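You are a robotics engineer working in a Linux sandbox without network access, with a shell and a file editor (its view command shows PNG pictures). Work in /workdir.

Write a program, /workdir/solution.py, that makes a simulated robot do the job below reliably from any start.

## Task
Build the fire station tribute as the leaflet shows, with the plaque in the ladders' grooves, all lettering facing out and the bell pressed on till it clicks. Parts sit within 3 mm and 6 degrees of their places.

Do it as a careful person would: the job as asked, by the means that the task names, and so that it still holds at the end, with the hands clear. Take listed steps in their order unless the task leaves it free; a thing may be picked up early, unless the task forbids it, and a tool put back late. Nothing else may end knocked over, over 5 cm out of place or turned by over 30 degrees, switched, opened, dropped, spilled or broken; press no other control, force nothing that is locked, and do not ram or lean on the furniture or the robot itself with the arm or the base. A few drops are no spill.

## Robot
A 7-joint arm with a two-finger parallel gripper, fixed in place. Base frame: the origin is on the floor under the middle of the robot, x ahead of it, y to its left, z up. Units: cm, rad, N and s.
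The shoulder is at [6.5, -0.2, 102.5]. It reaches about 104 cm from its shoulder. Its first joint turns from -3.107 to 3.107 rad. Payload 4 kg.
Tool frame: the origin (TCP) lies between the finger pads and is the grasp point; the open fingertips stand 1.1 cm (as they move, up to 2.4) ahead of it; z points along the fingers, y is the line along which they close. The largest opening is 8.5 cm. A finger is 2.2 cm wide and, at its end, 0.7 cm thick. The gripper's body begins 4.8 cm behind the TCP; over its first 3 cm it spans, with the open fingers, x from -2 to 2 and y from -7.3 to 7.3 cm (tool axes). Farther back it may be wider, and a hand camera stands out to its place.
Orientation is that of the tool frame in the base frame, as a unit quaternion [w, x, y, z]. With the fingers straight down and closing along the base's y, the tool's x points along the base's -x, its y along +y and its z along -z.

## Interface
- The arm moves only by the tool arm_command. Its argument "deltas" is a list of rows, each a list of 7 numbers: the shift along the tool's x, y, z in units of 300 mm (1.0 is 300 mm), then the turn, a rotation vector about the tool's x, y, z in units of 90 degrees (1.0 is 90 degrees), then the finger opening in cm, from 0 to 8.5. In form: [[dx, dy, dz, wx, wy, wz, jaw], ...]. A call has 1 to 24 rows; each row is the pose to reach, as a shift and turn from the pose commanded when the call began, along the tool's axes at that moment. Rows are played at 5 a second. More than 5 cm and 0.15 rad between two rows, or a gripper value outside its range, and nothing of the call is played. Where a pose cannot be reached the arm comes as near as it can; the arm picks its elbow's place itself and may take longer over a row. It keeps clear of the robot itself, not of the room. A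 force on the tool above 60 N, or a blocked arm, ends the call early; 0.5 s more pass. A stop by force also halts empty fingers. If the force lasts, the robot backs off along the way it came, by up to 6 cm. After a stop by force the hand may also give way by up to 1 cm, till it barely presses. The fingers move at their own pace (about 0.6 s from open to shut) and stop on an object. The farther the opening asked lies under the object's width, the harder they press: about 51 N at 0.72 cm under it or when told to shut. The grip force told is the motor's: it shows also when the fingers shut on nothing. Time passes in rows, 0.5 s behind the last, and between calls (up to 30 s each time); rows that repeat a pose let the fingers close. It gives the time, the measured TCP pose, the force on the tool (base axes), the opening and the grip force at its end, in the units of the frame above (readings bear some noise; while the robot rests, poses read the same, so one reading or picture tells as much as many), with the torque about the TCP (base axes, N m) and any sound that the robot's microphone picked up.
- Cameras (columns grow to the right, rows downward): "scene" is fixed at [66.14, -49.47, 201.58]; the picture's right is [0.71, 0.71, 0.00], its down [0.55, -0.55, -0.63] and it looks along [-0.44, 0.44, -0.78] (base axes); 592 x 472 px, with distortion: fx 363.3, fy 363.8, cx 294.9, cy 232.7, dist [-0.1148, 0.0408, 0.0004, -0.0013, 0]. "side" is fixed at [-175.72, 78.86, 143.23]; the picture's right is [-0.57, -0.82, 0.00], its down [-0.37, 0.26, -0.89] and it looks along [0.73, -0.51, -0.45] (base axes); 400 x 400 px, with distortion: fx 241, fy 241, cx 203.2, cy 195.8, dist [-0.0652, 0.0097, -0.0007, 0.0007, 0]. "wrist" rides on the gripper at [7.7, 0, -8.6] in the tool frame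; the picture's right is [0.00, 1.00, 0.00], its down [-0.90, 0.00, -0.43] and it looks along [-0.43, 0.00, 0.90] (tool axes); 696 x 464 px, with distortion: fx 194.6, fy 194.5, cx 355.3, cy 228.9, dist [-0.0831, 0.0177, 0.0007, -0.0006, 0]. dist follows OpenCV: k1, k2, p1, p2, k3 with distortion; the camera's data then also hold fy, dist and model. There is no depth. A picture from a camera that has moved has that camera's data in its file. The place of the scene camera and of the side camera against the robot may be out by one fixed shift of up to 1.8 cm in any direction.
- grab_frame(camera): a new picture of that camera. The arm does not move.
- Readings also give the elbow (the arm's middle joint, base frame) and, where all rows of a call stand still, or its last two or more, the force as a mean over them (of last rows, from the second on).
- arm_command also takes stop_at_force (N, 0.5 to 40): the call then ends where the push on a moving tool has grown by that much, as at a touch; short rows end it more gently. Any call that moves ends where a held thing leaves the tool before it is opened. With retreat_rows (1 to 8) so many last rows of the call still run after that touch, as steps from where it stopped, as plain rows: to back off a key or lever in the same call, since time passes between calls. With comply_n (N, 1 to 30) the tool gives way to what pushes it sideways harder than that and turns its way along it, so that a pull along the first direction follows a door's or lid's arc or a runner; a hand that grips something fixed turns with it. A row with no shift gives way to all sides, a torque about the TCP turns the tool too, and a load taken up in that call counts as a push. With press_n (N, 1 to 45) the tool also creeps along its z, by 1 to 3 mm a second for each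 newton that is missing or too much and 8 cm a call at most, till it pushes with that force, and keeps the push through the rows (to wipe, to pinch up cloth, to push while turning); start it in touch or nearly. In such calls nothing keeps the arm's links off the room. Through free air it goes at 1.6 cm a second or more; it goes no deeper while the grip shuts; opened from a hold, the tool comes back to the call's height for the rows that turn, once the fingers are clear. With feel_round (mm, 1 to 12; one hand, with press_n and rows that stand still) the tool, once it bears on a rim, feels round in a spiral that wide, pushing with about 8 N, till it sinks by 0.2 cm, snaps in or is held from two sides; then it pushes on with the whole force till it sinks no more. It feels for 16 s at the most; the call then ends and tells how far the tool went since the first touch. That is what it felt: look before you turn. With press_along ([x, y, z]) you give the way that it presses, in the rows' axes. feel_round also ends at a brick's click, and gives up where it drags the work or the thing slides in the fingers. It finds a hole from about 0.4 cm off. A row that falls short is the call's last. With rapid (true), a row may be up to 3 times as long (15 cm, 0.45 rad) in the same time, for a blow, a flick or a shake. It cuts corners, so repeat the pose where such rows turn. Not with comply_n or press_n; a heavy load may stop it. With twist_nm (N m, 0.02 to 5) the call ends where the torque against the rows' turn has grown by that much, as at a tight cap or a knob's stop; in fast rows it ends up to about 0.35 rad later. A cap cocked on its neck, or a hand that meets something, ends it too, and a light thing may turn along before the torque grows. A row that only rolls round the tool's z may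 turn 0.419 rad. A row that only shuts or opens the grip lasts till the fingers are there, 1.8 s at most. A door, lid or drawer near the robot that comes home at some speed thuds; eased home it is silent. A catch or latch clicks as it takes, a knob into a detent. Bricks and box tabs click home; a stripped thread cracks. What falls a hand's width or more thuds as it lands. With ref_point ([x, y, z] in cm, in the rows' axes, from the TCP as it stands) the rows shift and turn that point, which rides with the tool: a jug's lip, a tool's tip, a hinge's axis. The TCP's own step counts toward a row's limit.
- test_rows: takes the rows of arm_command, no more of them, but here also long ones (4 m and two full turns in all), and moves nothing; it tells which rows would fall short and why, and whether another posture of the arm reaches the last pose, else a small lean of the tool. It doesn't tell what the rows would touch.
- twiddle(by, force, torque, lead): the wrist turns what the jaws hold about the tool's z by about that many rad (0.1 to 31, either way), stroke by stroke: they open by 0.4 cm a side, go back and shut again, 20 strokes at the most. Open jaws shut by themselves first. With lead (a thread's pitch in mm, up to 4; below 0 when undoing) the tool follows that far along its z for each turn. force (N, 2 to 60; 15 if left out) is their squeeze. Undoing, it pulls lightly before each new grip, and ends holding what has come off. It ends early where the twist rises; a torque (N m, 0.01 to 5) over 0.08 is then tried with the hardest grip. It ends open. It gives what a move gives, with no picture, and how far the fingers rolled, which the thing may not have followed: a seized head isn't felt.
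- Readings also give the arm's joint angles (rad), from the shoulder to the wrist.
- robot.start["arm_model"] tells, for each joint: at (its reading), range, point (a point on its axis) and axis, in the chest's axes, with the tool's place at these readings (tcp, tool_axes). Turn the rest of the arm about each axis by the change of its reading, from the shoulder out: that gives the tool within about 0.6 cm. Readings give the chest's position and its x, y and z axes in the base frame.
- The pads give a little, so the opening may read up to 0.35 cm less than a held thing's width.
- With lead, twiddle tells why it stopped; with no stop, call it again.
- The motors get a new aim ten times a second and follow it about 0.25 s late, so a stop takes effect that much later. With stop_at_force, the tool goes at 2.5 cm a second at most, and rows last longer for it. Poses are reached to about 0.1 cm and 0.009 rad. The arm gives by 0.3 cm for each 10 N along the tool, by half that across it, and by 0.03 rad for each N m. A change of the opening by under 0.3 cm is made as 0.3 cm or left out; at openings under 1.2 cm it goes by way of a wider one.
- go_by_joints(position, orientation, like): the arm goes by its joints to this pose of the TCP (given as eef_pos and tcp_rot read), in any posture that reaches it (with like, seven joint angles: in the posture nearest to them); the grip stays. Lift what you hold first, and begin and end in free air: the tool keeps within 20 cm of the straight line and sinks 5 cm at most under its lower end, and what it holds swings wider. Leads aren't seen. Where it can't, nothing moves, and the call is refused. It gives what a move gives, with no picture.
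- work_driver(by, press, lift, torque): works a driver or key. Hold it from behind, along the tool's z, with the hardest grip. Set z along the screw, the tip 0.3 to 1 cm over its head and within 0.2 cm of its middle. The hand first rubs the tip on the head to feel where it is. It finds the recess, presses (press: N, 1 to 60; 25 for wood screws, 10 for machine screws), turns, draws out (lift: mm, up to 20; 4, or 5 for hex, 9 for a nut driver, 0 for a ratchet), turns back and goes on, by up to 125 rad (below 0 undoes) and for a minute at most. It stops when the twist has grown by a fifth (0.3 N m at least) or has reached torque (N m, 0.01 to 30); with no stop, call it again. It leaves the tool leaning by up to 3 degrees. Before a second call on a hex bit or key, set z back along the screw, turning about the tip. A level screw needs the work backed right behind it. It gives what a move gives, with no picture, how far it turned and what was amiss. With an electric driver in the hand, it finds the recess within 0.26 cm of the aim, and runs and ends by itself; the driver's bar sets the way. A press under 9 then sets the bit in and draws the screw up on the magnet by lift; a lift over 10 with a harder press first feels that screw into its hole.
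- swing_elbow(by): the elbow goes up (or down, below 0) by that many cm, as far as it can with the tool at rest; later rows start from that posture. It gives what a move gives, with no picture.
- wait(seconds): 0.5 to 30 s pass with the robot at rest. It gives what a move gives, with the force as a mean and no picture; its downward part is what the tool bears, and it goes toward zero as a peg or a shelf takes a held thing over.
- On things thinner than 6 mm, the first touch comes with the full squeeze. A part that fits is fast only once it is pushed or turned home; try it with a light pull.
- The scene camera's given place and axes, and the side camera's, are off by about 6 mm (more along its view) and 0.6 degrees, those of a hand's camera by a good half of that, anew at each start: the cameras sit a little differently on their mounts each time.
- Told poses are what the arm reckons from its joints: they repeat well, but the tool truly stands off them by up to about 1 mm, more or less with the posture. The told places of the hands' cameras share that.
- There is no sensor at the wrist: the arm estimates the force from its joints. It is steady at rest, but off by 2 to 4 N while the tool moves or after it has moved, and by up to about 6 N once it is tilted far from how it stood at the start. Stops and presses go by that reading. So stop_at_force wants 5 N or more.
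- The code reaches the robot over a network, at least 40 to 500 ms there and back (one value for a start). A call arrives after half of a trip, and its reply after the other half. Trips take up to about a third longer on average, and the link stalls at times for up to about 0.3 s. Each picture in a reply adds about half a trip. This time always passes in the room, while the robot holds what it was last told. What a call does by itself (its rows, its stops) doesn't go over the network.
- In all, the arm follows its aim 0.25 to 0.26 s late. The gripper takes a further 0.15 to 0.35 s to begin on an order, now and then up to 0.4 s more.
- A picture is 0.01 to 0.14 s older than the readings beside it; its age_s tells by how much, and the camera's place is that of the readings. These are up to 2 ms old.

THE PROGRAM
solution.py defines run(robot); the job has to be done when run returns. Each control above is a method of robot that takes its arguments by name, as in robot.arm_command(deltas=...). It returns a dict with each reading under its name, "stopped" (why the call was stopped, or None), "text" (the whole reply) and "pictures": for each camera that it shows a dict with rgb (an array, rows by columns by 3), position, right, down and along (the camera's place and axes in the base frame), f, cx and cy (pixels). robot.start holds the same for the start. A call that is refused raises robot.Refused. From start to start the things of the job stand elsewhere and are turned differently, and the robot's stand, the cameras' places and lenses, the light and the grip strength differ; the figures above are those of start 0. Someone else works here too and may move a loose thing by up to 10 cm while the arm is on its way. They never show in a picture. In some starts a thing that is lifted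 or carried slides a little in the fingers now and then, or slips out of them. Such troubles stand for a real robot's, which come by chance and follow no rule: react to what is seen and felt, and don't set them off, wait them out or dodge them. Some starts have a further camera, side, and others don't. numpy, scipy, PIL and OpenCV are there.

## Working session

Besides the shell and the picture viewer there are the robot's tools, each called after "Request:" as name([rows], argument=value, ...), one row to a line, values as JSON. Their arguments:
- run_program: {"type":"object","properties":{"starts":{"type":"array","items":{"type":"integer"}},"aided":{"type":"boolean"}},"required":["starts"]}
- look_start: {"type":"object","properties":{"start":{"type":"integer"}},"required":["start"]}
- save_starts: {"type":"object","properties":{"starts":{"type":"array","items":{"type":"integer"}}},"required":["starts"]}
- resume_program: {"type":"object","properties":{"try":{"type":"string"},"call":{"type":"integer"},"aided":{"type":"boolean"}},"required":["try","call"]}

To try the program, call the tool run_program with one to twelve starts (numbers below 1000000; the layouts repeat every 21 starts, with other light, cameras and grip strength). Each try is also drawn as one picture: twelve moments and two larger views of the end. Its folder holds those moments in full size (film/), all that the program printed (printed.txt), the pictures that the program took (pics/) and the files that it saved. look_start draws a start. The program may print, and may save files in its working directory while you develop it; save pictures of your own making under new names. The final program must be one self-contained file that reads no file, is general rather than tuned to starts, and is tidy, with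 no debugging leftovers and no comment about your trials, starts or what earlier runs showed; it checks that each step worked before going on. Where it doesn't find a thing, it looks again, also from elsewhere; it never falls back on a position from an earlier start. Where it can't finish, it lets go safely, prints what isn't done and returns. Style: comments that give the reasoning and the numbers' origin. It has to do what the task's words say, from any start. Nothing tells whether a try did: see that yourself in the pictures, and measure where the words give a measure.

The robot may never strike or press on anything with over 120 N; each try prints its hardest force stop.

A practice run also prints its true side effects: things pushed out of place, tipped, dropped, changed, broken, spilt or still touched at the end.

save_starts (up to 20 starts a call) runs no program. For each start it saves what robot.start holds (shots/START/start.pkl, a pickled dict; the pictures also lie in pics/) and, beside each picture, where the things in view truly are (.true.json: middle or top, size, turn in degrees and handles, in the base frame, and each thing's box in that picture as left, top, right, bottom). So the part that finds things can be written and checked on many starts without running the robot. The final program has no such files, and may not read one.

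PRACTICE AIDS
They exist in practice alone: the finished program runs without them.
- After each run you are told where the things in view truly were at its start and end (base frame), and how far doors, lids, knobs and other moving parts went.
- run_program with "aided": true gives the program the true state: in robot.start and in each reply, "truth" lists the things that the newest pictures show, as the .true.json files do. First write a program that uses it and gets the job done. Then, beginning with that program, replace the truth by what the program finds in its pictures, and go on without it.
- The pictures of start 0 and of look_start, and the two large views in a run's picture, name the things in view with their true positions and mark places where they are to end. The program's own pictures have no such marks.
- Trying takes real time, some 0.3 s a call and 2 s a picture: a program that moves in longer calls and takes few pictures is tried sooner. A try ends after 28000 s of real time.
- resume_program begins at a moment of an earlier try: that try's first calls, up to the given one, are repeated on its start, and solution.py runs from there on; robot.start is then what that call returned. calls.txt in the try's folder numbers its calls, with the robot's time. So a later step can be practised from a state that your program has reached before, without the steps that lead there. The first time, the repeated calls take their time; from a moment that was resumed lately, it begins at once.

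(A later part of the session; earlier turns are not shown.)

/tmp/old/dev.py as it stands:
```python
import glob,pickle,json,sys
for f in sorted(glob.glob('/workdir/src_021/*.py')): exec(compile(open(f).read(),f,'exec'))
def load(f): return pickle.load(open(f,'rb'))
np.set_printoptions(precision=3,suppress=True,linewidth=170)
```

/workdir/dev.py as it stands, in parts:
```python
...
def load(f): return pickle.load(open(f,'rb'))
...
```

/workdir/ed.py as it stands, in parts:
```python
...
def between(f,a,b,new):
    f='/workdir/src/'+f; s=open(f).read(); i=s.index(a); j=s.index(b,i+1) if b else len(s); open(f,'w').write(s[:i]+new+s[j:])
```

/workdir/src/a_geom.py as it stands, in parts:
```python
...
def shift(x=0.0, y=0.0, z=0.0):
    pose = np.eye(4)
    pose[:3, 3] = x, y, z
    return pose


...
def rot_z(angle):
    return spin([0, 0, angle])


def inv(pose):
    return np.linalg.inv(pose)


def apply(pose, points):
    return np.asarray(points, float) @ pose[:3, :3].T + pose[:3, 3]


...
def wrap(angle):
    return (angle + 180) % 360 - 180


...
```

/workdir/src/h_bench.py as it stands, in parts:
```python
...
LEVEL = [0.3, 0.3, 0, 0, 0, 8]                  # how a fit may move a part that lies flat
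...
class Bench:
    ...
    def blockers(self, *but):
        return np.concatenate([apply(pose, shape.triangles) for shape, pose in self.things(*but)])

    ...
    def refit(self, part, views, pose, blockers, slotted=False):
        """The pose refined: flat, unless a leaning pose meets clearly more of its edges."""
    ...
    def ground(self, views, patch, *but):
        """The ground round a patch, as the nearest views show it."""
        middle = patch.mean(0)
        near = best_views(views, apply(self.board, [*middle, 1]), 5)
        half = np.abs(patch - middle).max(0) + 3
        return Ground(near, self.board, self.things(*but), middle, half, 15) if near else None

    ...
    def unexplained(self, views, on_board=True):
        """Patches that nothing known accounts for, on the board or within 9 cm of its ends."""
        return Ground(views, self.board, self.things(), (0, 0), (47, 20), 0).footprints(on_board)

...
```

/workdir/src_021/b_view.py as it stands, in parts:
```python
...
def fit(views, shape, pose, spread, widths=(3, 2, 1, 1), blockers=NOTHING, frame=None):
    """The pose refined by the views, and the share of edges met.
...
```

```bash
cd /workdir && cat src/j_work.py
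```

```text
# ---------------------------------------------------------------------------------------------
# The work
# ---------------------------------------------------------------------------------------------

ROUNDS = 250                                    # each looks at a part; a smooth job takes 35
SURVEY = ((0, -13), (-15, -13), (-32, -12), (-34, 8), (-14, 11), (14, 11), (34, 8), (32, -12),
          (15, -13))
# The slots leave under 1 mm of play, so tries round a missed one lie about that far apart.
HOPS = np.r_[[(0, 0)], polygon(0.1, 4)[[1, 3, 0, 2]], polygon(0.19, 8)[[2, 6, 1, 5, 3, 7, 0, 4]]]


class Stuck(Exception):
    """The job can't go on; the text tells why."""


class Worker:
    """Looks, picks and places.  held is the part in the fingers and grasp its pose in the tool."""

    def __init__(self, arm, bench, offset):
        self.arm, self.bench, self.offset = arm, bench, offset
        self.held = self.grasp = None
        self.clicked = False
        self.random = np.random.default_rng(0)

    # Going about and looking

    def look(self):
        view = self.arm.picture()
        view.camera = view.told @ self.offset
        view.layers = classify(view, self.bench.board)
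        return view

    def rise(self, height):
        """Straight up, till the tool is at least that high over the board."""
        arm = self.arm
        arm.move(drawn_in(shift(z=max(0, self.bench.board[2, 3] + height - arm.aim[2, 3])) @ arm.aim))

    def travel(self, goal, jaw=None, feeling=True):
        """Goes to the pose by a free way; False if there is none, or the arm didn't get there.

        The fingers go to a new opening once they are up.  The way down ends at a touch, since
        something may have been put there, or the held part may have slid down.
        """
        arm = self.arm
        hand = hand_points(round(min(max(arm.gap, 0), OPEN), 1), jaw)
        corners = route(self.bench, arm.aim, goal, hand, self.held and (self.held, self.grasp))
        if corners is None:
            trace("noroute", self.held)
            return False
        if jaw is not None and abs(jaw - arm.jaw) > 0.05:
            if len(corners) > 1 and not arm.move(corners.pop(0), stride=3.0):
                return False
            arm.jaw = jaw
        if not feeling:
            return arm.move(*corners, stride=3.0)
        return ((len(corners) < 2 or arm.move(*corners[:-1], stride=3.0))
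                and arm.move(goal, stride=1.5, stop_at_force=12))

    def look_from(self, eye, yaw):
        """A picture from above that point, as low as is safe, or None."""
        points, slack = hand_points(0.0, OPEN)
        for height in np.arange(11, 22, 1.5):
            pose = drawn_in(shift(*eye[:2], self.bench.board[2, 3] + height) @ rot_z(yaw)
                            @ shift(-MOUNT[0, 3]) @ DOWN)
            if pose is not None and self.bench.clearance(apply(pose, points), slack) > 1.2:
                return self.look() if self.travel(pose, OPEN, feeling=False) else None
        return None

    def look_at(self, point, sides):
        """Pictures of the point from 11 cm to each of those sides (headings), the nearer first."""
        views, outward = [], heading(point - SHOULDER)
        for side in sorted(wrap(np.array(sides) - outward),
                           key=lambda side: abs(side - unfold(self.arm.aim)[5])):
            # Where the wrist can't face the point, the camera looks past the outside of a finger.
            roll = side if abs(side) < 135 else side - 70 * np.sign(side)
            view = self.look_from(point + apply(rot_z(outward + side), [11, 0, 0]), outward + roll)
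            if view is not None:
                views.append(view)
        return views

    def follow_base(self, views):
        """False if the views don't show the base in its place; it is then found anew."""
        bench = self.bench
        if bench.anchor(views):
            return True
        self.rise(24)
        base = find_base(self.arm, [bench.base[:3, 3]], bench.board[2, 3] + 24)
        if base is None:
            raise Stuck("can't find the base any more")
        bench.move_base(base)
        bench.anchor([self.look()])
        return False

    def survey(self, first=False):
        """Looks over the whole board, and finds the parts that are missing or have moved."""
        arm, bench = self.arm, self.bench
        # Not everything is known now, so the hand stays well over all that is.
        top = max(apply(pose, shape.corners)[:, 2].max() for shape, pose in bench.things())
        height, views = max(15.5, top - bench.board[2, 3] + 5.5), []
        self.rise(height)
        arm.jaw = OPEN
        for spot in SURVEY:
            # Later rounds look from slightly other places, past what may have hidden a part.
            x, y, roll = self.random.uniform(-1, 1, 3) * [3, 3, 20] * (not first)
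            arm.move(look_pose(apply(bench.board, [spot[0] + x, spot[1] + y, 0]), height, roll))
            views.append(self.look())
        if first:
            bench.measure_leaflet(views)
            while bench.identify(views, bench.unexplained(views), False):
                pass
        else:
            self.follow_base(best_views(views, bench.base[:3, 3], 2))
            bench.forget_moved(views)
        for on_board in (True, False):
            if bench.missing():
                bench.identify(views, bench.unexplained(views, on_board), True)
        # What lies on top of something else leaves no patch of its own.
        bench.identify(views, [bench.surroundings(part, part.last, 6) for part in bench.missing()
                               if part.last is not None], True)

    def inspect(self, part, turn):
        """Looks at the part from two sides, and checks that its neighbours are still there."""
        bench = self.bench
        if part.pose is None:
            return False
        front = heading(-part.pose[:3, 1 if abs(part.pose[2, 1]) < 0.7 else 0]) + turn
        views = self.look_at(part.centre, (front, front + 180))
        if views and bench.on_base(part.centre) and not self.follow_base(views):
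            return False
        if not views or not bench.examine(part, views):
            part.miss()
        bench.forget_moved(views)
        return part.pose is not None

    def locate(self, part, side=1):
        """Confirms the part's pose from close by; what isn't where it was is searched for."""
        bench = self.bench
        for turn in (35, -35, 65, -65, 10):
            missing = len(bench.missing())
            if self.inspect(part, side * turn) and len(bench.missing()) == missing:
                return
            trace("lost", part, lost=[other.name for other in bench.missing()])
            self.survey()
        if not self.inspect(part, 35):
            raise Stuck(f"can't find the {part.name}")

    # Picking

    def take(self, hold, depth):
        """Closes on the part and lifts it out of that depth; False if it isn't in the fingers."""
        arm, part = self.arm, hold.part
        if arm.move(part.pose @ hold.frame, stride=0.5, stop_at_force=8):
            arm.grip(0)
            trace("grip", part, gap=arm.gap, width=hold.width)
            # The pads give by up to 3 mm; a pinched part may also turn to a narrower side.
            least, most = (hold.width - 0.3, 0.25) if hold.grip else (0.25, 0.4)
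            if least < arm.gap < hold.width + most:
                self.held, self.grasp = part, hold.centred(inv(arm.pose) @ part.pose)
                arm.span, part.pose = arm.gap, None
                arm.move(shift(z=depth + 0.9) @ arm.aim, stride=0.8)
                return True
            if arm.gap < 0.2:
                part.miss()
        trace("missed", part, stopped=arm.stopped)
        self.release(hold)
        return False

    def pick(self, hold, station):
        """Goes to the part, makes sure of its place, and takes it."""
        arm, bench, part = self.arm, self.bench, hold.part
        back = shift(z=-hold.back)
        if not self.travel(part.pose @ hold.frame @ back, hold.opening):
            return False
        # Seen from here, the errors of the arm's posture drop out.  It may also have been moved.
        view, blockers = self.look(), bench.blockers(part)
        flat = bench.flattened(part, part.pose) is not None
        pose, met = fit([view], part.shape, part.pose, np.array(LEVEL if flat else ANYHOW) / 4,
                        (4, 3, 2, 1), blockers, shift(*part.centre))
        trace("before", part, view=view, pose=pose, met=met, w=hold.width, kind="flush" if hold.flush else "grip" if hold.grip else "pinch", lean=np.degrees(np.arccos(min(1, -arm.pose[2, 2]))))
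        if met < 0.3:
            part.miss()
        if met < 0.3 or part.apart(pose, part.pose) > 0.5:
            return False
        part.pose = pose
        if bench.on_base(part.centre):
            bench.doubt()
        arm.move(pose @ hold.frame @ back, stride=1.5)
        return self.take(hold, station.depth)

    def let_go(self, hold):
        if self.held:
            self.held.pose = self.held.last = self.arm.pose @ self.grasp
            self.held = self.arm.span = None
        self.arm.grip(hold.opening)

    def release(self, hold):
        self.let_go(hold)
        self.arm.move(self.arm.aim @ shift(z=-hold.back), stride=1.5)

    # Placing

    def tool_for(self, pose):
        """The tool pose that puts the held part in this pose."""
        return pose @ inv(self.grasp)

    def height(self, pose):
        """How far the held part's lowest point is over where it would be in this pose."""
        now, then = (apply(p, self.held.shape.corners)[:, 2].min()
                     for p in (self.arm.pose @ self.grasp, pose))
        return now - then

    def settle(self, pose):
        """Brings the held part to the pose, sideways to a third of a millimetre; False if blocked.

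        The motors move in steps of about 1 mm and half a degree, more than the slots' play.  Each
        new approach ends at another place between the steps, so it is made till one ends well.
        """
        arm, goal = self.arm, self.tool_for(pose)
        for attempt in range(16):
            wobble = self.random.uniform(-1, 1, 3) * [1.5, 1.5, 4]
            detour = [shift(z=0.7) @ goal @ spin(wobble)] if attempt else []
            if not arm.move(*detour, goal, stride=1.5) or self.height(pose) > 0.4:
                return False
            if norm((arm.pose @ self.grasp - pose)[:2, 3]) < 0.025 + 0.003 * attempt:
                break
        return True

    def lower(self, pose, beyond=0.15):
        """Straight down towards the pose, to a touch; tells how high the part still is."""
        arm = self.arm
        arm.move(shift(z=-self.height(pose) - beyond) @ arm.pose, stride=0.3, stop_at_force=6)
        trace("lower", self.held, height=self.height(pose), stopped=bool(arm.stopped),
              off=pose_step(inv(pose) @ arm.pose @ self.grasp))
        return self.height(pose)

    def check_grasp(self, view):
        """A part may lean by a degree or two between the pads, and may have slid down them."""
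        shape = self.held.shape
        pose, met = fit([view], shape, view.tool @ self.grasp, [0, 0.04, 0, 1.5, 0, 0.7], (2, 1, 1),
                        frame=view.tool)
        # One picture hardly tells height from distance, so a slide is taken to go straight down.
        sunk, sunk_met = fit([view], shape, shift(z=-0.3) @ pose, [0, 0, 0.15, 0, 0, 0], (3, 2, 1, 1))
        slide = pose[2, 3] - sunk[2, 3]
        trace("hover", self.held, view=view, held=self.grasp, met=met, slide=slide, sunk=sunk_met, d=pose_step(inv(view.tool) @ pose @ inv(self.grasp))[[1, 3, 5]])
        if slide > 0.15 and sunk_met > met + 0.06:
            self.grasp = inv(view.tool) @ sunk
        elif met > SURE:
            self.grasp = inv(view.tool) @ pose

    def hover(self, station):
        """Carries the part over the slot, and looks how exactly the two lie."""
        bench = self.bench
        on_base = inv(bench.base) @ station.pose
        for _ in range(2):
            if not self.travel(self.tool_for(shift(z=station.depth + 0.9) @ station.pose)):
                return False
            view = self.look()
            self.check_grasp(view)
            # From here on, the part counts as a piece of the hand that hides what is behind it.
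            view.fingers = np.r_[view.fingers, apply(view.tool @ self.grasp, self.held.shape.triangles)]
            if station.stand is not None:
                station.pose, _ = fit([view], station.stand, station.pose, [0.1, 0.1, 0, 0, 0, 1])
                return True
            found = self.follow_base([view])
            station.pose = bench.base @ on_base
            if found:
                return True
        return False

    def insert(self, station):
        """Lowers the part into its slot; where it meets the rim, it feels and tries round it."""
        arm, depth = self.arm, station.depth
        # A stop well under the rim is the slot's floor, even if the part has slid a little.
        snug = min(depth - 0.22, 0.6)
        # Only a low slot is firm enough to be felt for.
        low = station.pose[2, 3] - self.bench.board[2, 3] + depth < TIER + 0.1
        for attempt, hop in enumerate(HOPS[:5] if low else HOPS):
            seat = station.pose @ shift(*hop)
            if not self.settle(shift(z=depth + 0.3) @ seat):
                return False
            height = self.lower(seat)
            on_rim = snug < height and -0.25 < height - depth < 0.5
            if on_rim and low and attempt == 2:
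                arm.play([arm.aim] * 2, press_n=10, feel_round=3, press_along=list(-arm.pose[2, :3]))
                height = self.height(seat)
                trace("feel", self.held, height=height, off=pose_step(inv(seat) @ arm.pose @ self.grasp))
            if height < snug:
                return True
            arm.move(shift(z=max(0.3, depth + 0.5 - height)) @ arm.pose, stride=0.8)
            if not on_rim:
                return False
            if low and attempt == 2 and not self.hover(station):
                return False
        return False

    def set_down(self, hold, pose):
        """Stands the part on the bare board, turned as in the pose but for its heading."""
        bench, part = self.bench, self.held
        spot = free_spot(bench, part, self.arm.pose[:3, 3])
        places = [Station(resting(part, turn @ pose, spot)) for turn in turns(45)]
        place = min(places, key=lambda place: min(place.cost(bench, hold), 99)
                    + distance(self.tool_for(place.pose), self.arm.aim)[1] / 200)
        for _ in range(3):
            if self.travel(self.tool_for(shift(z=2) @ place.pose)):
                self.lower(place.pose, 1.5)
                return place.pose
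            self.arm.move(shift(z=2) @ self.arm.aim)
        raise Stuck(f"found no way to carry the {part.name}")

    def retake(self, hold, pose):
        """Takes the part afresh where it was set down, since it may have slid in the fingers.

        Let go, it settles flat, and the open fingers stay round it so that it can't topple.
        """
        part = self.held
        self.let_go(hold)
        view = self.look()
        part.pose = slid(view, part, pose)
        trace("gauge", part, view=view, pose=part.pose, d=pose_step(inv(pose) @ part.pose))
        return self.take(hold, 0)

    def press(self):
        """Presses the bell on till it clicks, with 55 N at most, and takes the load off again.

        The arm gives by 2.5 mm for each 3 N or so, partly sideways, which is made up for.
        """
        arm, clicks = self.arm, self.arm.clicks
        aim = start = arm.pose
        idle = arm.force[2]
        for _ in range(24):
            aim = shift(*(start[:3, 3] - arm.pose[:3, 3])[:2], -0.25) @ aim
            arm.play([aim] * 3, loaded=True)
            trace("press", self.held, force=arm.force, clicks=arm.clicks, off=pose_step(inv(start) @ arm.pose))
            if arm.clicks > clicks or arm.stopped or arm.force[2] - idle > 52:
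                break
        self.clicked = arm.clicks > clicks
        eased = shift(z=arm.pose[2, 3] - start[2, 3]) @ start
        arm.play([*between(arm.aim, eased, 0.4), eased, eased], loaded=True)
        trace("eased", self.held, force=arm.force, off=pose_step(inv(start) @ arm.pose))

    def place(self, hold, station):
        """Sets the part in at the station, or else down on the board."""
        for tries_left in (3, 2, 1, 0):
            if not station.depth:
                if self.travel(self.tool_for(shift(z=0.9) @ station.pose)):
                    self.lower(station.pose, 0.6)
                    break
            elif self.hover(station) and self.insert(station):
                if station.final and self.held.shape is BELL:
                    self.press()
                break
            if station.final:
                self.bench.doubt()
            pose = self.set_down(hold, station.pose)
            if tries_left and not self.retake(hold, pose):
                return
        self.release(hold)

    # The whole job

    def advance(self, part):
        """One pick, which brings the part to its place or to a stop on the way there."""
        arm, bench = self.arm, self.bench
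        leg = plan(bench, part) if len(part.shunned) < 12 else None
        if leg is None:
            raise Stuck(f"found no way to take the {part.name}")
        hold, start, end = leg
        trace("plan", part, w=hold.width, tip=apply(hold.frame, [0, 0, tip_ahead(hold.width)]), lean=[round(np.degrees(np.arccos(min(1, -(s.pose @ hold.frame)[2, 2])))) for s in (start, end)], to="final" if end.final else "slot" if end.depth else "aslant" if end.then is not end else "board", up=end.pose[2, :3])
        part.shunned.append(start.pose @ hold.frame)
        try:
            if self.pick(hold, start):
                part.shunned, part.absent = [], []
                self.place(hold, end)
        except Dropped:
            trace("dropped", part, z=arm.pose[2, 3] - bench.board[2, 3])
            self.release(hold)
            part.lose()
            bench.doubt()
        # Leaning far can leave the elbow or the wrist wound up.
        if np.abs(arm.joints[[2, 4]]).max() > 45:
            trace("square", None, joints=arm.joints)
            arm.square_up(bench.board[2, 3] + 32)
        if part.pose is None:
            self.survey()

    def done(self, part):
        if part.shape is BELL:
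            return self.clicked and self.bench.seat_of(part, part.pose) is not None
        return self.bench.in_place(part)

    def build(self):
        """Always works on the first part that hasn't been seen in its place, till none is left."""
        bench = self.bench
        for _ in range(ROUNDS):
            part = next((part for part in bench.parts if not part.confirmed), None)
            if part is None:
                return
            self.locate(part)
            if not self.done(part) and part.apart(part.pose, bench.home(part)) < 1.5:
                # It isn't pulled out again without a second look, from another side.
                trace("doubt", part, pose=part.pose, off=pose_step(inv(bench.home(part)) @ part.pose))
                self.locate(part, -1)
            trace("seen", part, pose=part.pose, off=pose_step(inv(bench.home(part)) @ part.pose) if self.done(part) else part.pose[2, :3], done=self.done(part))
            part.confirmed = self.done(part)
            if not part.confirmed:
                self.advance(part)
        raise Stuck("too many tries")

    def withdraw(self):
        """Puts down what is still held, right where it is, and takes the hand out of the way."""
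        arm = self.arm
        if self.held:
            arm.span = None
            arm.move(shift(z=self.bench.board[2, 3] - arm.aim[2, 3]) @ arm.aim, stride=0.5,
                     stop_at_force=6)
            arm.grip(arm.gap + 1)
        self.rise(24)


def set_to_work(arm, pictures):
    """Finds the base and calibrates the hand camera on it."""
    arm.square_up(110)
    hints = sorted((spot_base(View(picture)) for picture in pictures), key=lambda hint: -hint[0])
    spots, level = [pose[:3, 3] for score, pose in hints if score > 0.3], arm.pose[2, 3]
    for _ in range(3):
        base = find_base(arm, spots, level)
        if base is not None:
            offset, base, met = calibrate(calibration_views(arm, base), base)
            worker = Worker(arm, Bench(base), offset)
            trace("start", None, worker=worker, met=met)
            if met > 0.45:
                return worker
            worker.rise(24)
    return None


def run(robot):
    worker = set_to_work(Arm(robot), robot.start["pictures"].values())
    if worker is None:
        print("Nothing is built: can't find the base.")
        return
    try:
        worker.survey(first=True)
        worker.build()
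        # Later steps may have disturbed earlier ones, so these are looked at once more.
        worker.bench.doubt()
        worker.build()
        print("The tribute is built.")
    except (Stuck, robot.Refused) as reason:
        left = [part.name for part in worker.bench.parts if not part.confirmed]
        print(f"Stopped: {reason}. Not done, or not checked: {', '.join(left)}.")
    finally:
        worker.withdraw()
```

```bash
cd /workdir && cat t15.py t16.py rec.py sab.py goon.py lg.sh replay.py ed.py
```

```text
# first surveys again, with the present finder
from replay import *
import time
for run in sys.argv[1:]:
    r=Run(run,tag='start'); b=r.bench; n=r.m['n']
    views=[r.view(i) for i in [p for p in r.pics if p>=n][:9]]
    TRUTH['now']=sum([r.truth(i) for i in [p for p in r.pics if p>=n][:9]],[])
    del LOG[:]; t=time.time()
    b.measure_leaflet(views)
    while b.identify(views,b.unexplained(views),False): pass
    m1=[p.name for p in b.missing()]
    for beside in (True,False):
        if b.missing(): b.identify(views,b.unexplained(views,beside),True)
    import re
    good=[];bad=[]
    for l in LOG:
        m=re.search(r'^\s*\d+ (.{13})match +err\[(.*?)\].*score=([-\d.]+) met=([\d.]+) shade=([\d.]+)',l)
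        if m: (good if norm(np.array(m[2].split(),float))<.6 else bad).append((round(float(m[3])+float(m[4]),2),m[1].strip(),m[3],m[4],m[5]))
    err=max(norm(p.centre-true_of(p,p.centre)['centre']) for p in b.parts if p.pose is not None)
    best={}
    for g in good: best[g[1]]=max(best.get(g[1],g),g)
    print(run,f'{time.time()-t:.0f}s',m1,[p.name for p in b.missing()],f'{err:.2f}',' '.join(f'{k[:5]}:{g[2]}/{g[3]}/{g[4]}' for k,g in sorted(best.items())).replace('0.','.'),flush=True)
# later surveys again, with the present finder: t16.py run [n ...]
from replay import *
import time
run=sys.argv[1]
M=load(glob.glob(f'runs/{run}*/marks.pkl')[0])
ns=[int(a) for a in sys.argv[2:]] or sorted({m['n'] for m in M if m['tag'] in('lost','dropped')})
r=Run(run)
for n in ns:
    b,m=restore(run,n); r.bench=b
    idx=[p for p in r.pics if p>=n][:9]
    views=[r.view(i) for i in idx]
    TRUTH['now']=sum([r.truth(i) for i in idx],[])
    del LOG[:]; t=time.time(); miss=b.missing()
    b.anchor(best_views(views,b.base[:3,3],2)); b.forget_moved(views)
    for beside in (True,False):
        if b.missing(): b.identify(views,b.unexplained(views,beside),True)
    print('==',n,[p.name for p in miss],f'{time.time()-t:.0f}s still',[p.name for p in b.missing()])
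    for l in LOG:
        if 'anchor' not in l and not any(f'merit=0.{k}' in l for k in range(6)): print('   ',' '.join(l.split()[1:]).replace('[ ','[')[:150])


# ---- development only: records the calls, and logs against the truth ----
import pickle, time, traceback
np.set_printoptions(precision=2, suppress=True, linewidth=200)
LOG, CALLS, STATE, TRUTH, MARKS = [], [], {}, {}, []
KEYS = dict(zip([p.name for p in kit()], ['black name', 'gold name', 'white name', 'two', 'four', 'hydrant', 'ladder', 'ladder', 'finished', 'beam', 'bell']))


def true_of(part, near):
    c = [t for t in TRUTH.get('now', []) if KEYS[part.name] in t['name']]
    return min(c, key=lambda t: norm(np.array(t['centre']) - near)) if c else None


def trace(tag, part, view=None, worker=None, **k):
    if worker is not None:
        STATE['w'] = worker
    w = STATE.get('w')
    text = f"{len(CALLS):4d} {part.name[:12] if part else '':13s}{tag:8s}"
    pose = k.pop('pose', None)
    if 'held' in k:
        pose = view.tool @ k.pop('held')
    if w is not None:
        b = w.bench
        MARKS.append(dict(n=len(CALLS), tag=tag, part=part and part.name, pose=pose, base=b.base, board=b.board, leaflet=b.leaflet, offset=w.offset,
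                          grasp=w.grasp, aim=w.arm.aim, parts=[(p.pose, p.stand_pose, p.face, p.fallen) for p in b.parts]))
    if pose is not None:
        c = apply(pose, part.middle); t = true_of(part, c)
        if t: text += f" err{c - t['centre']} yaw{wrap(heading(pose[:3, 0]) - t['yaw']):.0f} tilt{t['tilt']}"
    text += ' ' + ' '.join(f'{a}={round(float(b), 2) if isinstance(b, (float, np.floating)) else b}' for a, b in k.items())
    LOG.append(text)
    if STATE.get('echo'): print(text, flush=True)


class Recorder:
    def __init__(self, robot):
        self.robot, self.Refused, self.start = robot, robot.Refused, robot.start
        CALLS.append(('start', {}, self.pack(robot.start)))

    def pack(self, o, pictures=True):
        o = dict(o)
        if 'truth' in o:
            tr = o['truth']; tr = tr['things'] if isinstance(tr, dict) else tr
            if tr: TRUTH['now'] = tr
        if not STATE.get('keep'):
            o['pictures'] = {c: dict(p, rgb=cv2.imencode('.png', p['rgb'])[1]) for c, p in (o.get('pictures') or {}).items() if pictures}
        return o

    def __getattr__(self, name):
        def call(**k):
            o = getattr(self.robot, name)(**k)
            CALLS.append((name, k, self.pack(o, name == 'grab_frame') if not STATE.get('keep') else (self.pack(o), None)[1]))
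            if o.get('heard') or o.get('stopped') and k.get('stop_at_force') != 6:
                trace('event', None, heard=o.get('heard'), stopped=(o.get('stopped') or '')[:70], guard=k.get('stop_at_force'))
            return o
        return call


real_run = run


def run(robot):
    t = time.process_time()
    try:
        real_run(Recorder(robot))
    except Exception as e:
        LOG.append(traceback.format_exc()); print(repr(e))
    open('log.txt', 'w').write('\n'.join(LOG) + '\n')
    pickle.dump(CALLS, open('calls.pkl', 'wb'))
    pickle.dump(MARKS, open('marks.pkl', 'wb'))
    print('cpu', round(time.process_time() - t), {tag: sum(m['tag'] == tag for m in MARKS) for tag in ('STUCK', 'lost', 'dropped', 'gauge', 'feel', 'missed', 'noroute', 'doubt', 'moved', 'square', 'plan') if any(m['tag'] == tag for m in MARKS)})


# ---- development only: makes trouble on purpose ----
def sabotage(mode, only=None, seed=0):
    rng, done = np.random.default_rng(seed), set()
    take, travel = Worker.take, Worker.travel

    def bad_take(self, hold, depth):
        part = hold.part
        if mode == 'slide' and part.name not in done and (only is None or part.name in only):
            # grips the part off its intended hold, and believes the intended one
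            done.add(part.name)
            e = rng.uniform([-.3, .1, -6], [.3, .25 if part.size[2] < 3 or part.shape is HYDRANT else .7, 6])
            real = part.pose
            part.pose = real @ hold.frame @ shift(e[0], 0, 1.5 - e[1]) @ rot_y(e[2]) @ shift(z=-1.5) @ inv(hold.frame)
            trace('sabotage', part, e=e)
        return take(self, hold, depth)

    def bad_travel(self, goal, jaw=None, feeling=True):
        part = self.held
        if mode == 'drop' and part and part.name not in done and (only is None or part.name in only):
            done.add(part.name)
            c = route(self.bench, self.arm.aim, goal, hand_points(round(self.arm.gap, 1)), (part, self.grasp))
            share = rng.uniform(.1, .9)
            self.arm.move(c[0], fold(unfold(c[0]) * (1 - share) + unfold(c[-2]) * share))
            trace('sabotage', part, share=share, z=self.arm.pose[2, 3])
            self.arm.grip(self.arm.gap + 1.5)
        return travel(self, goal, jaw, feeling)

    def bad_play(self, poses, loaded=False, **k):
        opened = self.span is not None and self.jaw > 0
        r = play(self, poses, loaded, **k)
        if opened:
            self.span = None; self.grip(0); raise Dropped
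        return r
    play = Arm.play
    Worker.take, Worker.travel, Arm.play = bad_take, bad_travel, bad_play


_locate, _advance, _done, SKIP = Worker.locate, Worker.advance, Worker.done, set()


def guarded(f):
    def g(self, part, *a):
        if part.name in SKIP: return
        try:
            f(self, part, *a)
        except Stuck as e:
            trace('STUCK', part, why=str(e)); SKIP.add(part.name)
            self.withdraw(); self.held = None
            if part.pose is None: part.pose = shift(z=-30) @ self.bench.home(part)
    return g


Worker.locate, Worker.advance = guarded(_locate), guarded(_advance)
Worker.done = lambda self, part: part.name in SKIP or _done(self, part)
#!/bin/bash
# lg.sh run [from-regex] [exclude] : compact log, without the routine lines
grep -v '^ *File\|^    [a-z~^ -]' runs/$1*/log.txt | sed -n "/${2:-start}/,\$p" | grep -v -e letters -e anchor -e ' press ' -e ' eased ' -e 'done=True' -e 'match .*merit=0\.[0-6]' -e 'examine.*met=0\.[5-9]' ${3:+-e "$3"} | sed 's/  */ /g; s/\[ /[/g; s/ name p\w*//; s/np.int64//g; s/-0\.\([] ]\)/0\1/g; s/0\.\([] ]\)/0\1/g; s/\([^0-9]\)0\./\1./g' | cut -c1-${W:-140}
"""Offline helpers: views and truth-based bench from a recorded run."""
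from truth import *
from ba import overlay, look, rect
exec(open('/workdir/rec.py').read().replace('real_run = run','real_run = globals().get("run")'))
import dev; dev.trace=trace
class End(BaseException): pass
class Fake:
    class Refused(Exception): pass
    def __init__(s,run,stop=None,strict=True):
        s.calls=load(glob.glob(f'runs/{run}*/calls.pkl')[0]); s.i=0; s.stop=stop or len(s.calls); s.start=s.un(s.calls[0][2]); s.strict=strict
    def un(s,o):
        o=dict(o); o['pictures']={c:dict(p,rgb=cv2.imdecode(p['rgb'],1)) for c,p in (o.get('pictures') or {}).items()}; return o
    def __getattr__(s,name):
        def call(**k):
            s.i+=1
            if s.i>=s.stop: raise End('stop')
            n,a,o=s.calls[s.i]
            if n!=name: raise End(f'diverged at {s.i}: {n} vs {name}')
            return s.un(o)
        return call
def replay(run,stop=None,echo=False):
    STATE.update(keep=True,echo=echo); f=Fake(run,stop)
    try: real_run(Recorder(f))
    except End as e: print(e)
    return STATE['w']
class Run:
    """Direct access, without replaying: calibration is redone and cached."""
    def __init__(s,run):
        s.f=Fake(run); s.dir=glob.glob(f'runs/{run}*')[0]; s.calls=s.f.calls
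        s.pics=[i for i,c in enumerate(s.calls) if c[0]=='grab_frame']
        try: s.off,s.base=load(s.dir+'/cal.pkl')
        except Exception:
            w=replay(run,int(open(s.dir+'/log.txt').readline().split()[0])+1); s.off,s.base=w.offset,w.bench.base; pickle.dump((s.off,s.base),open(s.dir+'/cal.pkl','wb'))
        s.bench=Bench(s.base)
    def view(s,i):
        o=s.f.un(s.calls[i][2]); v=View(o['pictures']['wrist']); j=i
        while 'finger_gap' not in s.calls[j][2]: j-=1
        v.gap=round(min(max(s.calls[j][2]['finger_gap'],0),OPEN),1); v.fingers=apply(v.tool,(pads(v.gap)+links(v.gap)).triangles)
        v.camera=v.told@s.off; v.layers=classify(v,s.bench.board); return v
    def before(s,i,n=1): return [s.view(j) for j in [p for p in s.pics if p<i][-n:]]
    def truth(s,i):
        while 'truth' not in s.calls[i][2]: i-=1
        tr=s.calls[i][2]['truth']; return tr['things'] if isinstance(tr,dict) else tr
def crop(v,shape,pose,blockers=NOTHING,half=None,size=330,dots=True,gain=1):
    P=apply(pose,shape.corners); c=P.mean(0); half=half or norm(P-c).max()*1.25
    im=look(v,c,half,size,gain)
    if dots:
        z=unit(c-v.eye); x=unit(np.cross(z,UP)); y=np.cross(z,x)
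        p,_=edge_points(v,shape,pose,blockers,1.5); d=apply(pose,p)-v.eye; k=norm(c-v.eye)/(d@z)
        for a,b in zip(d@x*k,d@y*k): cv2.circle(im,(int(size/2+a*size/2/half),int(size/2+b*size/2/half)),1,(0,255,0),-1)
    return im
def save(ims,n): cv2.imwrite('/workdir/pics/tmp.png',tile(ims,n))
def restore(run,n=None,tag=None):
    M=load(glob.glob(f'runs/{run}*/marks.pkl')[0]); m=[m for m in M if (n is None or m['n']<=n) and (tag is None or m['tag']==tag)][-1]
    b=Bench(m['base']); b.board=m['board']; b.leaflet=m['leaflet']
    for p,s in zip(b.parts,m['parts']): p.pose,p.stand_pose,p.face,p.fallen=s
    return b,m
class Run(Run):
    def __init__(s,run,n=None,tag=None):
        s.f=Fake(run); s.calls=s.f.calls; s.pics=[i for i,c in enumerate(s.calls) if c[0]=='grab_frame']
        s.bench,s.m=restore(run,n,tag); s.off=s.m['offset']; s.part=next((p for p in s.bench.parts if p.name==s.m['part']),None)
def sub(f,a,b):
    f='/workdir/src/'+f; s=open(f).read(); assert s.count(a)==1,(f,a,s.count(a)); open(f,'w').write(s.replace(a,b))
def between(f,a,b,new):
    f='/workdir/src/'+f; s=open(f).read(); i=s.index(a); j=s.index(b,i+1) if b else len(s); open(f,'w').write(s[:i]+new+s[j:])
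```

```bash
cd /workdir && cat truth.py | head -40; cat dev.py | head; ls runs | tail -40; ls runs/023_start36*
```

```text
from dev import *
def truth_of(s):
    T={}
    for c in ['scene','wrist','side']:
        try:
            for t in json.load(open(f'shots/{s}/pics/000_{c}.true.json'))['things']: T[(t['name'],tuple(t['centre']))]=t
        except Exception as e: pass
    b=[t for t in T.values() if 'finished' in t['name']][0]
    B=shift(*b['centre'][:2],74.9)@rot_z(-45)@shift(-21.5,4)
    return B,list(T.values())
def unpack(d,off):
    v=View.__new__(View); v.__dict__.update(d); v.rgb=v.rgb.astype(np.float32); v.camera=v.told@off; return v
def survey(run):
    d=load(glob.glob(f'runs/{run}/survey.pkl')[0]); o=d['off']
    d['cal']=[unpack(v,o) for v in d['cal']]; d['sur']=[unpack(v,o) for v in d['sur']]
    d['close']={k:[unpack(v,o) for v in L] for k,L in d.get('close',{}).items()}
    return d
def tile(ims,n):
    ims=[i if i.ndim==3 else np.dstack([i]*3) for i in ims]
    h=max(i.shape[0] for i in ims);w=max(i.shape[1] for i in ims)
    ims=[np.pad(i,((0,h-i.shape[0]),(0,w-i.shape[1]),(0,0))) for i in ims]
    while len(ims)%n: ims.append(ims[0]*0)
    return np.vstack([np.hstack(ims[i:i+n]) for i in range(0,len(ims),n)])
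def bgr(v): return np.ascontiguousarray(v.rgb[:,:,::-1].astype(np.uint8))
RUNS=sorted(f.split('/')[1] for f in glob.glob('runs/01[01]*/survey.pkl'))
SHAPES={'name plate':PLATE,'plaque':PLAQUE,'beam':BEAM,'bell':BELL,'hydrant':BARREL,'grooved':LADDER,'two':prism(TWO,0,1.4),'four':prism(FOUR,0,1.4),'large red':BASE}
def true_things(d):
    out=[]
    for t in d['truth']:
        for k,sh in SHAPES.items():
            if k in t['name']:
                p=shift(*t['centre'][:2],74.9)@rot_z(t['yaw'])
                if k=='hydrant': p=p@shift(0,.16)
                if not any(n==t['name'] and norm(q[:3,3]-p[:3,3])<1 for n,_,q,_ in out): out.append((t['name'],sh,p,t['tilt']))
    return out
def render(v,sh,pose):
    m=np.zeros(v.rgb.shape[:2],np.uint8)
    T=apply(pose,sh.triangles) if isinstance(sh,Shape) else sh
    for t in v.project(T): 
        if np.abs(t).max()<3000: cv2.fillConvexPoly(m,np.round(t*16).astype(np.int32),1,shift=4)
import glob,pickle,json,sys
for f in sorted(glob.glob('/workdir/src/*.py')): exec(compile(open(f).read(),f,'exec'))
def load(f): return pickle.load(open(f,'rb'))
np.set_printoptions(precision=3,suppress=True,linewidth=170)
011_start10
011_start13
011_start15
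011_start17
011_start24
011_start39
011_start5
012_start1
012_start10
012_start6
013_start2
014_start6
015_start6
016_start0
016_start1
016_start6
017_start0
017_start4
018_start0
018_start4
019_start0
019_start4
020_start0
021_start21
021_start22
021_start23
021_start25
021_start26
021_start27
021_start28
021_start29
021_start30
021_start31
022_start18
023_start22
023_start24
023_start27
023_start31
023_start36
023_start39
calls.pkl
calls.txt
film
film.png
log.txt
marks.pkl
pics
printed.txt
solution.py
```

```bash
cd /workdir && export OMP_NUM_THREADS=1; (python t15.py 023_start36 023_start27 023_start24 > /tmp/a.txt 2>&1 &) ; python t15.py 023_start22 023_start31 023_start39; sleep 5; cat /tmp/a.txt
```

```text
023_start22 24s [] [] 0.22 beam:.62/.78/.99 bell:.62/.39/.65 black:.58/.56/.49 digit:.7/.69/.99 digit:.65/.74/.86 gold :.62/.73/.91 hydra:.75/.56/.91 left :.46/.54/.75 plaqu:.57/.53/.67 right:.46/.54/.75 white:.6/.72/.46
023_start31 21s [] [] 0.24 beam:.56/.72/.94 bell:.68/.55/.96 black:.57/.65/.53 digit:.58/.73/.83 digit:.63/.83/.62 gold :.62/.77/.88 hydra:.78/.59/.86 left :.46/.53/.78 plaqu:.55/.57/.56 right:.46/.53/.78 white:.59/.73/.44
023_start39 27s [] [] 0.45 beam:.56/.68/.98 bell:.66/.45/.82 black:.58/.49/.51 digit:.61/.67/.77 digit:.63/.51/.97 gold :.62/.58/.85 hydra:.7/.56/.88 left :.41/.53/.76 plaqu:.55/.52/.68 right:.41/.53/.76 white:.59/.59/.58
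023_start36 27s [] [] 0.22 beam:.58/.63/.95 bell:.69/.52/.94 black:.57/.49/.45 digit:.64/.66/.7 digit:.6/.5/.97 gold :.63/.65/.9 hydra:.77/.54/.89 left :.43/.44/.72 plaqu:.59/.43/.64 right:.43/.44/.72 white:.6/.62/.54
023_start27 29s [] [] 0.16 beam:.57/.62/.98 bell:.65/.41/.86 black:.57/.43/.48 digit:.63/.57/.94 digit:.61/.54/.83 gold :.6/.54/.9 hydra:.76/.55/.87 left :.44/.42/.73 plaqu:.56/.51/.72 right:.44/.42/.73 white:.59/.6/.51
```

```bash
cd /workdir && export OMP_NUM_THREADS=1; python - <<'E'
from ed import *
between('h_bench.py','        blockers, views, results = self.blockers(part), ground.views[:4], [(0, 0, None)]','    def unexplained(',
'''        blockers, views, results = self.blockers(part), ground.views[:4], [(0, 0, None)]

        def attempt(score, pose):
            pose, met = (self.refit(part, views, pose, blockers) if any_side and not racked
                         else fit(views, shape, pose, LEVEL, (3, 2, 1), blockers))
            results.append((score, met, pose))
            results.sort(key=lambda result: -result[1] - 0.2 * result[0])

        for score, pose in guesses:
            if score > max(0.2, max(score for score, _ in guesses) - 0.2):
                attempt(score, pose)
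        # The hull is too coarse to tell a part's heading well, or one end from the other.
        for turn in (180, 20, -20, 0) if results[0][1] > 0.2 else ():
            score, _, pose = results[0]
            pivot = shift(*apply(pose, part.middle))
            attempt(score, pivot @ rot_z(turn) @ inv(pivot) @ pose)
        return results[0]

''')
E
(python t15.py 023_start36 023_start27 023_start24 021_start29 021_start21 > /tmp/a.txt 2>&1 &) ; python t15.py 023_start22 023_start31 023_start39 021_start30 021_start25; sleep 15; cat /tmp/a.txt
```

```text
023_start22 32s [] [] 0.22 beam:.62/.78/.99 bell:.62/.4/.64 black:.58/.56/.55 digit:.7/.69/.99 digit:.65/.74/.86 gold :.62/.73/.91 hydra:.75/.56/.91 left :.46/.54/.75 plaqu:.57/.53/.66 right:.46/.54/.75 white:.6/.72/.46
023_start31 40s [] [] 0.24 beam:.56/.73/.95 bell:.68/.56/.96 black:.57/.65/.59 digit:.58/.74/.84 digit:.63/.83/.62 gold :.62/.77/.89 hydra:.78/.59/.86 left :.46/.53/.78 plaqu:.55/.58/.57 right:.46/.53/.78 white:.59/.73/.47
023_start39 39s [] [] 0.45 beam:.56/.68/.98 bell:.66/.45/.83 black:.58/.49/.55 digit:.61/.68/.77 digit:.63/.51/.97 gold :.62/.58/.85 hydra:.7/.56/.88 left :.41/.53/.76 plaqu:.55/.52/.68 right:.41/.53/.76 white:.59/.59/.54
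021_start30 33s [] [] 0.37 beam:.59/.73/.99 bell:.68/.45/.98 black:.56/.56/.51 digit:.62/.58/.87 digit:.65/.56/.88 gold :.6/.56/.91 hydra:.77/.5/.9 left :.49/.44/.76 plaqu:.59/.44/.61 right:.49/.44/.76 white:.6/.58/.49
021_start25 36s [] [] 0.16 beam:.6/.79/.99 bell:.64/.66/.95 black:.59/.68/.6 digit:.62/.75/.86 digit:.65/.73/.88 gold :.6/.78/.9 hydra:.75/.6/.88 left :.47/.64/.69 plaqu:.58/.6/.73 right:.47/.64/.69 white:.6/.78/.51
023_start36 48s [] [] 0.19 beam:.58/.63/.95 bell:.69/.53/.94 black:.57/.49/.49 digit:.64/.66/.7 digit:.6/.5/.97 gold :.63/.65/.89 hydra:.77/.54/.89 left :.43/.46/.71 plaqu:.59/.43/.64 right:.43/.46/.71 white:.6/.62/.54
023_start27 44s [] [] 0.25 beam:.57/.62/.98 bell:.65/.41/.86 black:.57/.44/.53 digit:.63/.57/.94 digit:.61/.54/.83 gold :.6/.54/.9 hydra:.76/.55/.87 left :.44/.42/.73 plaqu:.56/.51/.72 right:.44/.42/.73 white:.59/.6/.54
023_start24 33s ['digit 4'] [] 0.28 beam:.84/.65/.92 bell:.91/.46/.9 black:.76/.54/.5 digit:.86/.68/.6 digit:.73/.52/.99 gold :.83/.74/.85 hydra:.87/.52/.81 left :.6/.43/.67 plaqu:.69/.47/.74 right:.6/.43/.67 white:.81/.66/.53
021_start29 32s [] [] 0.12 beam:.6/.63/.99 bell:.64/.44/.89 black:.54/.52/.55 digit:.61/.63/.67 digit:.63/.65/.5 gold :.6/.72/.87 hydra:.71/.54/.84 left :.43/.49/.68 plaqu:.59/.49/.78 right:.43/.49/.68 white:.61/.64/.54
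021_start21 34s [] [] 0.17 beam:.53/.69/.98 bell:.68/.49/.91 black:.57/.55/.51 digit:.57/.71/.89 digit:.62/.69/.57 gold :.62/.73/.88 hydra:.76/.55/.87 left :.43/.52/.69 plaqu:.57/.48/.67 right:.43/.52/.69 white:.61/.66/.52
```

```bash
cd /workdir && for s in 22 31 36 39; do echo "== $s"; grep -h -e doubt -e ' lost ' -e ' moved ' -e dropped -e missed -e gauge -e feel runs/023_start$s/log.txt | sed 's/  */ /g' | cut -c1-170; cat runs/023_start$s/printed.txt | tail -2; done
```

```text
== 22
 127 digit 2 dropped z=9.27
 255 hydrant doubt err[-0.08 0.12 -0.02] yaw4 tilt0 off=[ 0. 0.02 0. 0.01 -0.01 -114.4 ]
 301 right ladder dropped z=16.29
 356 right ladder lost lost=['right ladder']
 411 right ladder feel height=0.05 off=[ 0.27 0.04 0.06 -0.25 0.37 -0.52]
 491 bell dropped z=17.26
The tribute is built.
cpu 138 {'lost': 1, 'dropped': 3, 'feel': 1, 'doubt': 1, 'plan': 17}
== 31
 73 black name p dropped z=5.19
 130 black name p dropped z=8.47
 298 digit 2 lost lost=['digit 2']
 331 digit 2 dropped z=9.22
 613 hydrant doubt err[0.27 0.11 0.01] yaw123 tilt0 off=[ 0.02 0.07 0. 0. -0.02 126.28]
The tribute is built.
cpu 125 {'lost': 1, 'dropped': 3, 'doubt': 1, 'square': 3, 'plan': 17}
== 36
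 242 right ladder lost lost=['right ladder']
The tribute is built.
cpu 94 {'lost': 1, 'plan': 12}
== 39
 232 hydrant doubt err[-0.01 -0.06 -0.01] yaw-1 tilt0 off=[ 0.01 0.02 0. -0.01 -0.01 115.34]
The tribute is built.
cpu 76 {'doubt': 1, 'plan': 12}
```

```bash
cd /workdir && cat > t18.py <<'E'
# final true errors of the parts in aided runs
from replay import *
for d in sorted(sum([glob.glob(f'runs/{a}*/calls.pkl') for a in sys.argv[1:]],[])):
    run=d.split('/')[1]
    calls=load(d); T={}
    for c in calls:
        o=c[2]
        if o and 'truth' in o:
            tr=o['truth']; tr=tr['things'] if isinstance(tr,dict) else tr
            for t in tr or []: T[t['name']]=t
    b=[t for n,t in T.items() if 'large red' in n]
    h=[t for n,t in T.items() if 'hydrant' in n]
    if b and h: print(run, 'base yaw',b[0]['yaw'],'hyd',h[0]['yaw'],'rel',round(wrap(3*(h[0]['yaw']+45))/3,1), h[0]['name'], h[0]['size'])
E
python t18.py 021 022 023; grep -h hydrant runs/02[23]*/log.txt | grep -e seen -e before -e hover | sed 's/  */ /g' | cut -c1-150
```

```text
021_start21 base yaw -45.0 hyd -46.0 rel -1.0 yellow model hydrant [3.0, 2.9, 5.5]
021_start22 base yaw -45.0 hyd -164.0 rel 1.0 yellow model hydrant [3.0, 2.9, 5.5]
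021_start23 base yaw -45.0 hyd 74.0 rel -1.0 yellow model hydrant [3.0, 2.9, 5.5]
021_start25 base yaw -45.0 hyd -44.0 rel 1.0 yellow model hydrant [3.0, 2.9, 5.5]
021_start26 base yaw -45.0 hyd 75.0 rel 0.0 yellow model hydrant [3.0, 2.9, 5.5]
021_start27 base yaw -45.0 hyd -165.0 rel 0.0 yellow model hydrant [3.0, 2.9, 5.5]
021_start28 base yaw -45.0 hyd -167.0 rel -2.0 yellow model hydrant [3.0, 2.9, 5.5]
021_start29 base yaw -46.0 hyd 77.0 rel 2.0 yellow model hydrant [3.0, 2.9, 5.5]
021_start30 base yaw -45.0 hyd -164.0 rel 1.0 yellow model hydrant [3.0, 2.9, 5.5]
021_start31 base yaw -45.0 hyd -167.0 rel -2.0 yellow model hydrant [3.0, 2.9, 5.5]
023_start22 base yaw -45.0 hyd -163.0 rel 2.0 yellow model hydrant [3.0, 2.9, 5.5]
023_start24 base yaw -45.0 hyd -42.0 rel 3.0 yellow model hydrant [3.0, 2.9, 5.5]
023_start27 base yaw -45.0 hyd -161.0 rel 4.0 yellow model hydrant [3.0, 2.9, 5.5]
023_start31 base yaw -45.0 hyd -42.0 rel 3.0 yellow model hydrant [3.0, 2.9, 5.5]
023_start36 base yaw -45.0 hyd 79.0 rel 4.0 yellow model hydrant [3.0, 2.9, 5.5]
023_start39 base yaw -45.0 hyd 72.0 rel -3.0 yellow model hydrant [3.0, 2.9, 5.5]
 233 hydrant seen err[-0.11 0.11 -0.02] yaw-3 tilt0 off=[-0. 0. 1.] done=False
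 237 hydrant before err[-0.11 0.11 -0.02] yaw-2 tilt0 met=0.53 w=2.44 kind=grip lean=0.38
 244 hydrant hover err[-0.02 0.11 -0.06] yaw-2 tilt1 met=0.43 slide=0.04 sunk=0.43 d=[-0. 0.02 0.08]
 259 hydrant seen err[-0.05 0.16 -0.02] yaw-1 tilt0 off=[ 0. 0.03 0. 0.01 -0.01 -118.89] done=True
 348 hydrant seen err[-0.08 0.18 -0.02] yaw0 tilt0 off=[ -0.01 0.02 0. 0.01 -0.01 -117.58] done=True
 538 hydrant seen err[-0.09 0.18 -0.02] yaw-0 tilt0 off=[ -0.01 0.03 0. 0.01 -0.01 -118.34] done=True
 652 hydrant seen err[-0.06 0.17 -0.02] yaw-1 tilt0 off=[ 0.01 0.04 0. 0.01 -0.01 -118.6 ] done=True
 202 hydrant seen err[-0.16 0.16 -0.02] yaw-122 tilt0 off=[-0. 0. 1.] done=False
 206 hydrant before err[-0.15 0.13 -0.02] yaw-122 tilt0 met=0.45 w=2.44 kind=grip lean=0.2
 213 hydrant hover err[ 0.22 0.17 -0.05] yaw-123 tilt1 met=0.42 slide=-0.08 sunk=0.47 d=[0.02 0.77 0.02]
 230 hydrant seen err[ 0.05 0.25 -0.02] yaw-122 tilt0 off=[ -0.02 0.02 0. -0. -0. -119.01] done=True
 291 hydrant seen err[ 0.1 0.21 -0.02] yaw-119 tilt0 off=[ -0. 0.02 0. -0. -0. -116.23] done=True
 681 hydrant seen err[ 0.09 0.24 -0.02] yaw-120 tilt0 off=[ -0.01 0.02 0. -0. -0. -117.73] done=True
 811 hydrant seen err[ 0.12 0.24 -0.02] yaw-120 tilt0 off=[ -0.01 0.03 0. -0. -0. -116.81] done=True
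 499 hydrant seen err[-0.06 -0.31 0.04] yaw116 tilt0 off=[0. 0. 1.] done=False
 503 hydrant before err[-0.08 -0.27 0.04] yaw116 tilt0 met=0.51 w=2.44 kind=grip lean=0.11
 510 hydrant hover err[ 0.01 -0.34 -0.02] yaw116 tilt1 met=0.46 slide=0.04 sunk=0.47 d=[-0.03 0.18 0.07]
 520 hydrant seen err[ 0.01 -0.27 0.04] yaw118 tilt0 off=[0.02 0.07 0. 0. 0. 2.18] done=True
 687 hydrant seen err[-0. -0.29 0.04] yaw120 tilt0 off=[0.03 0.04 0. 0. 0. 3.67] done=True
 420 hydrant seen err[ 0.26 -0.02 0.01] yaw118 tilt0 off=[-0. 0. 1.] done=False
 425 hydrant before err[ 0.24 -0.02 0.01] yaw118 tilt0 met=0.5 w=2.44 kind=grip lean=8.12
 432 hydrant hover err[ 0.3 0.02 -0.12] yaw118 tilt1 met=0.41 slide=-0.06 sunk=0.43 d=[-0. 0.51 0.11]
 444 hydrant seen err[0.3 0.09 0.01] yaw120 tilt0 off=[ 0.02 0.06 0. 0. -0.02 123.21] done=True
 618 hydrant seen err[0.25 0.08 0.01] yaw120 tilt0 off=[ 0.03 0.06 0. 0. -0.02 123. ] done=True
 197 hydrant seen err[-0.12 -0.12 -0.03] yaw-123 tilt0 off=[0. 0. 1.] done=False
 202 hydrant before err[-0.14 -0.12 -0.03] yaw-123 tilt0 met=0.49 w=2.44 kind=grip lean=15.01
 209 hydrant hover err[-0.13 -0.18 -0.09] yaw-123 tilt1 met=0.34 slide=-0.09 sunk=0.38 d=[-0.01 0.55 0.01]
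 219 hydrant seen err[-0.18 -0.18 -0.02] yaw-121 tilt0 off=[-0.04 -0.03 0. -0. 0.01 3.18] done=True
 405 hydrant seen err[-0.18 -0.17 -0.02] yaw-120 tilt0 off=[-0.04 -0.02 0. -0. 0.01 3.5 ] done=True
 210 hydrant seen err[-0.05 -0.07 -0. ] yaw4 tilt0 off=[-0. -0. 1.] done=False
 214 hydrant before err[-0.04 -0.08 -0. ] yaw3 tilt0 met=0.59 w=2.44 kind=grip lean=0.4
 221 hydrant hover err[-0.01 -0.03 -0.14] yaw3 tilt1 met=0.47 slide=-0.07 sunk=0.53 d=[0.01 0.76 0.06]
 237 hydrant seen err[-0. -0.1 -0.01] yaw1 tilt0 off=[ 0.01 0.02 0. -0.01 -0.01 117.59] done=True
 411 hydrant seen err[ 0.02 -0.02 -0.01] yaw1 tilt0 off=[ 0.01 0.03 0. -0.01 -0.01 118.11] done=True
```

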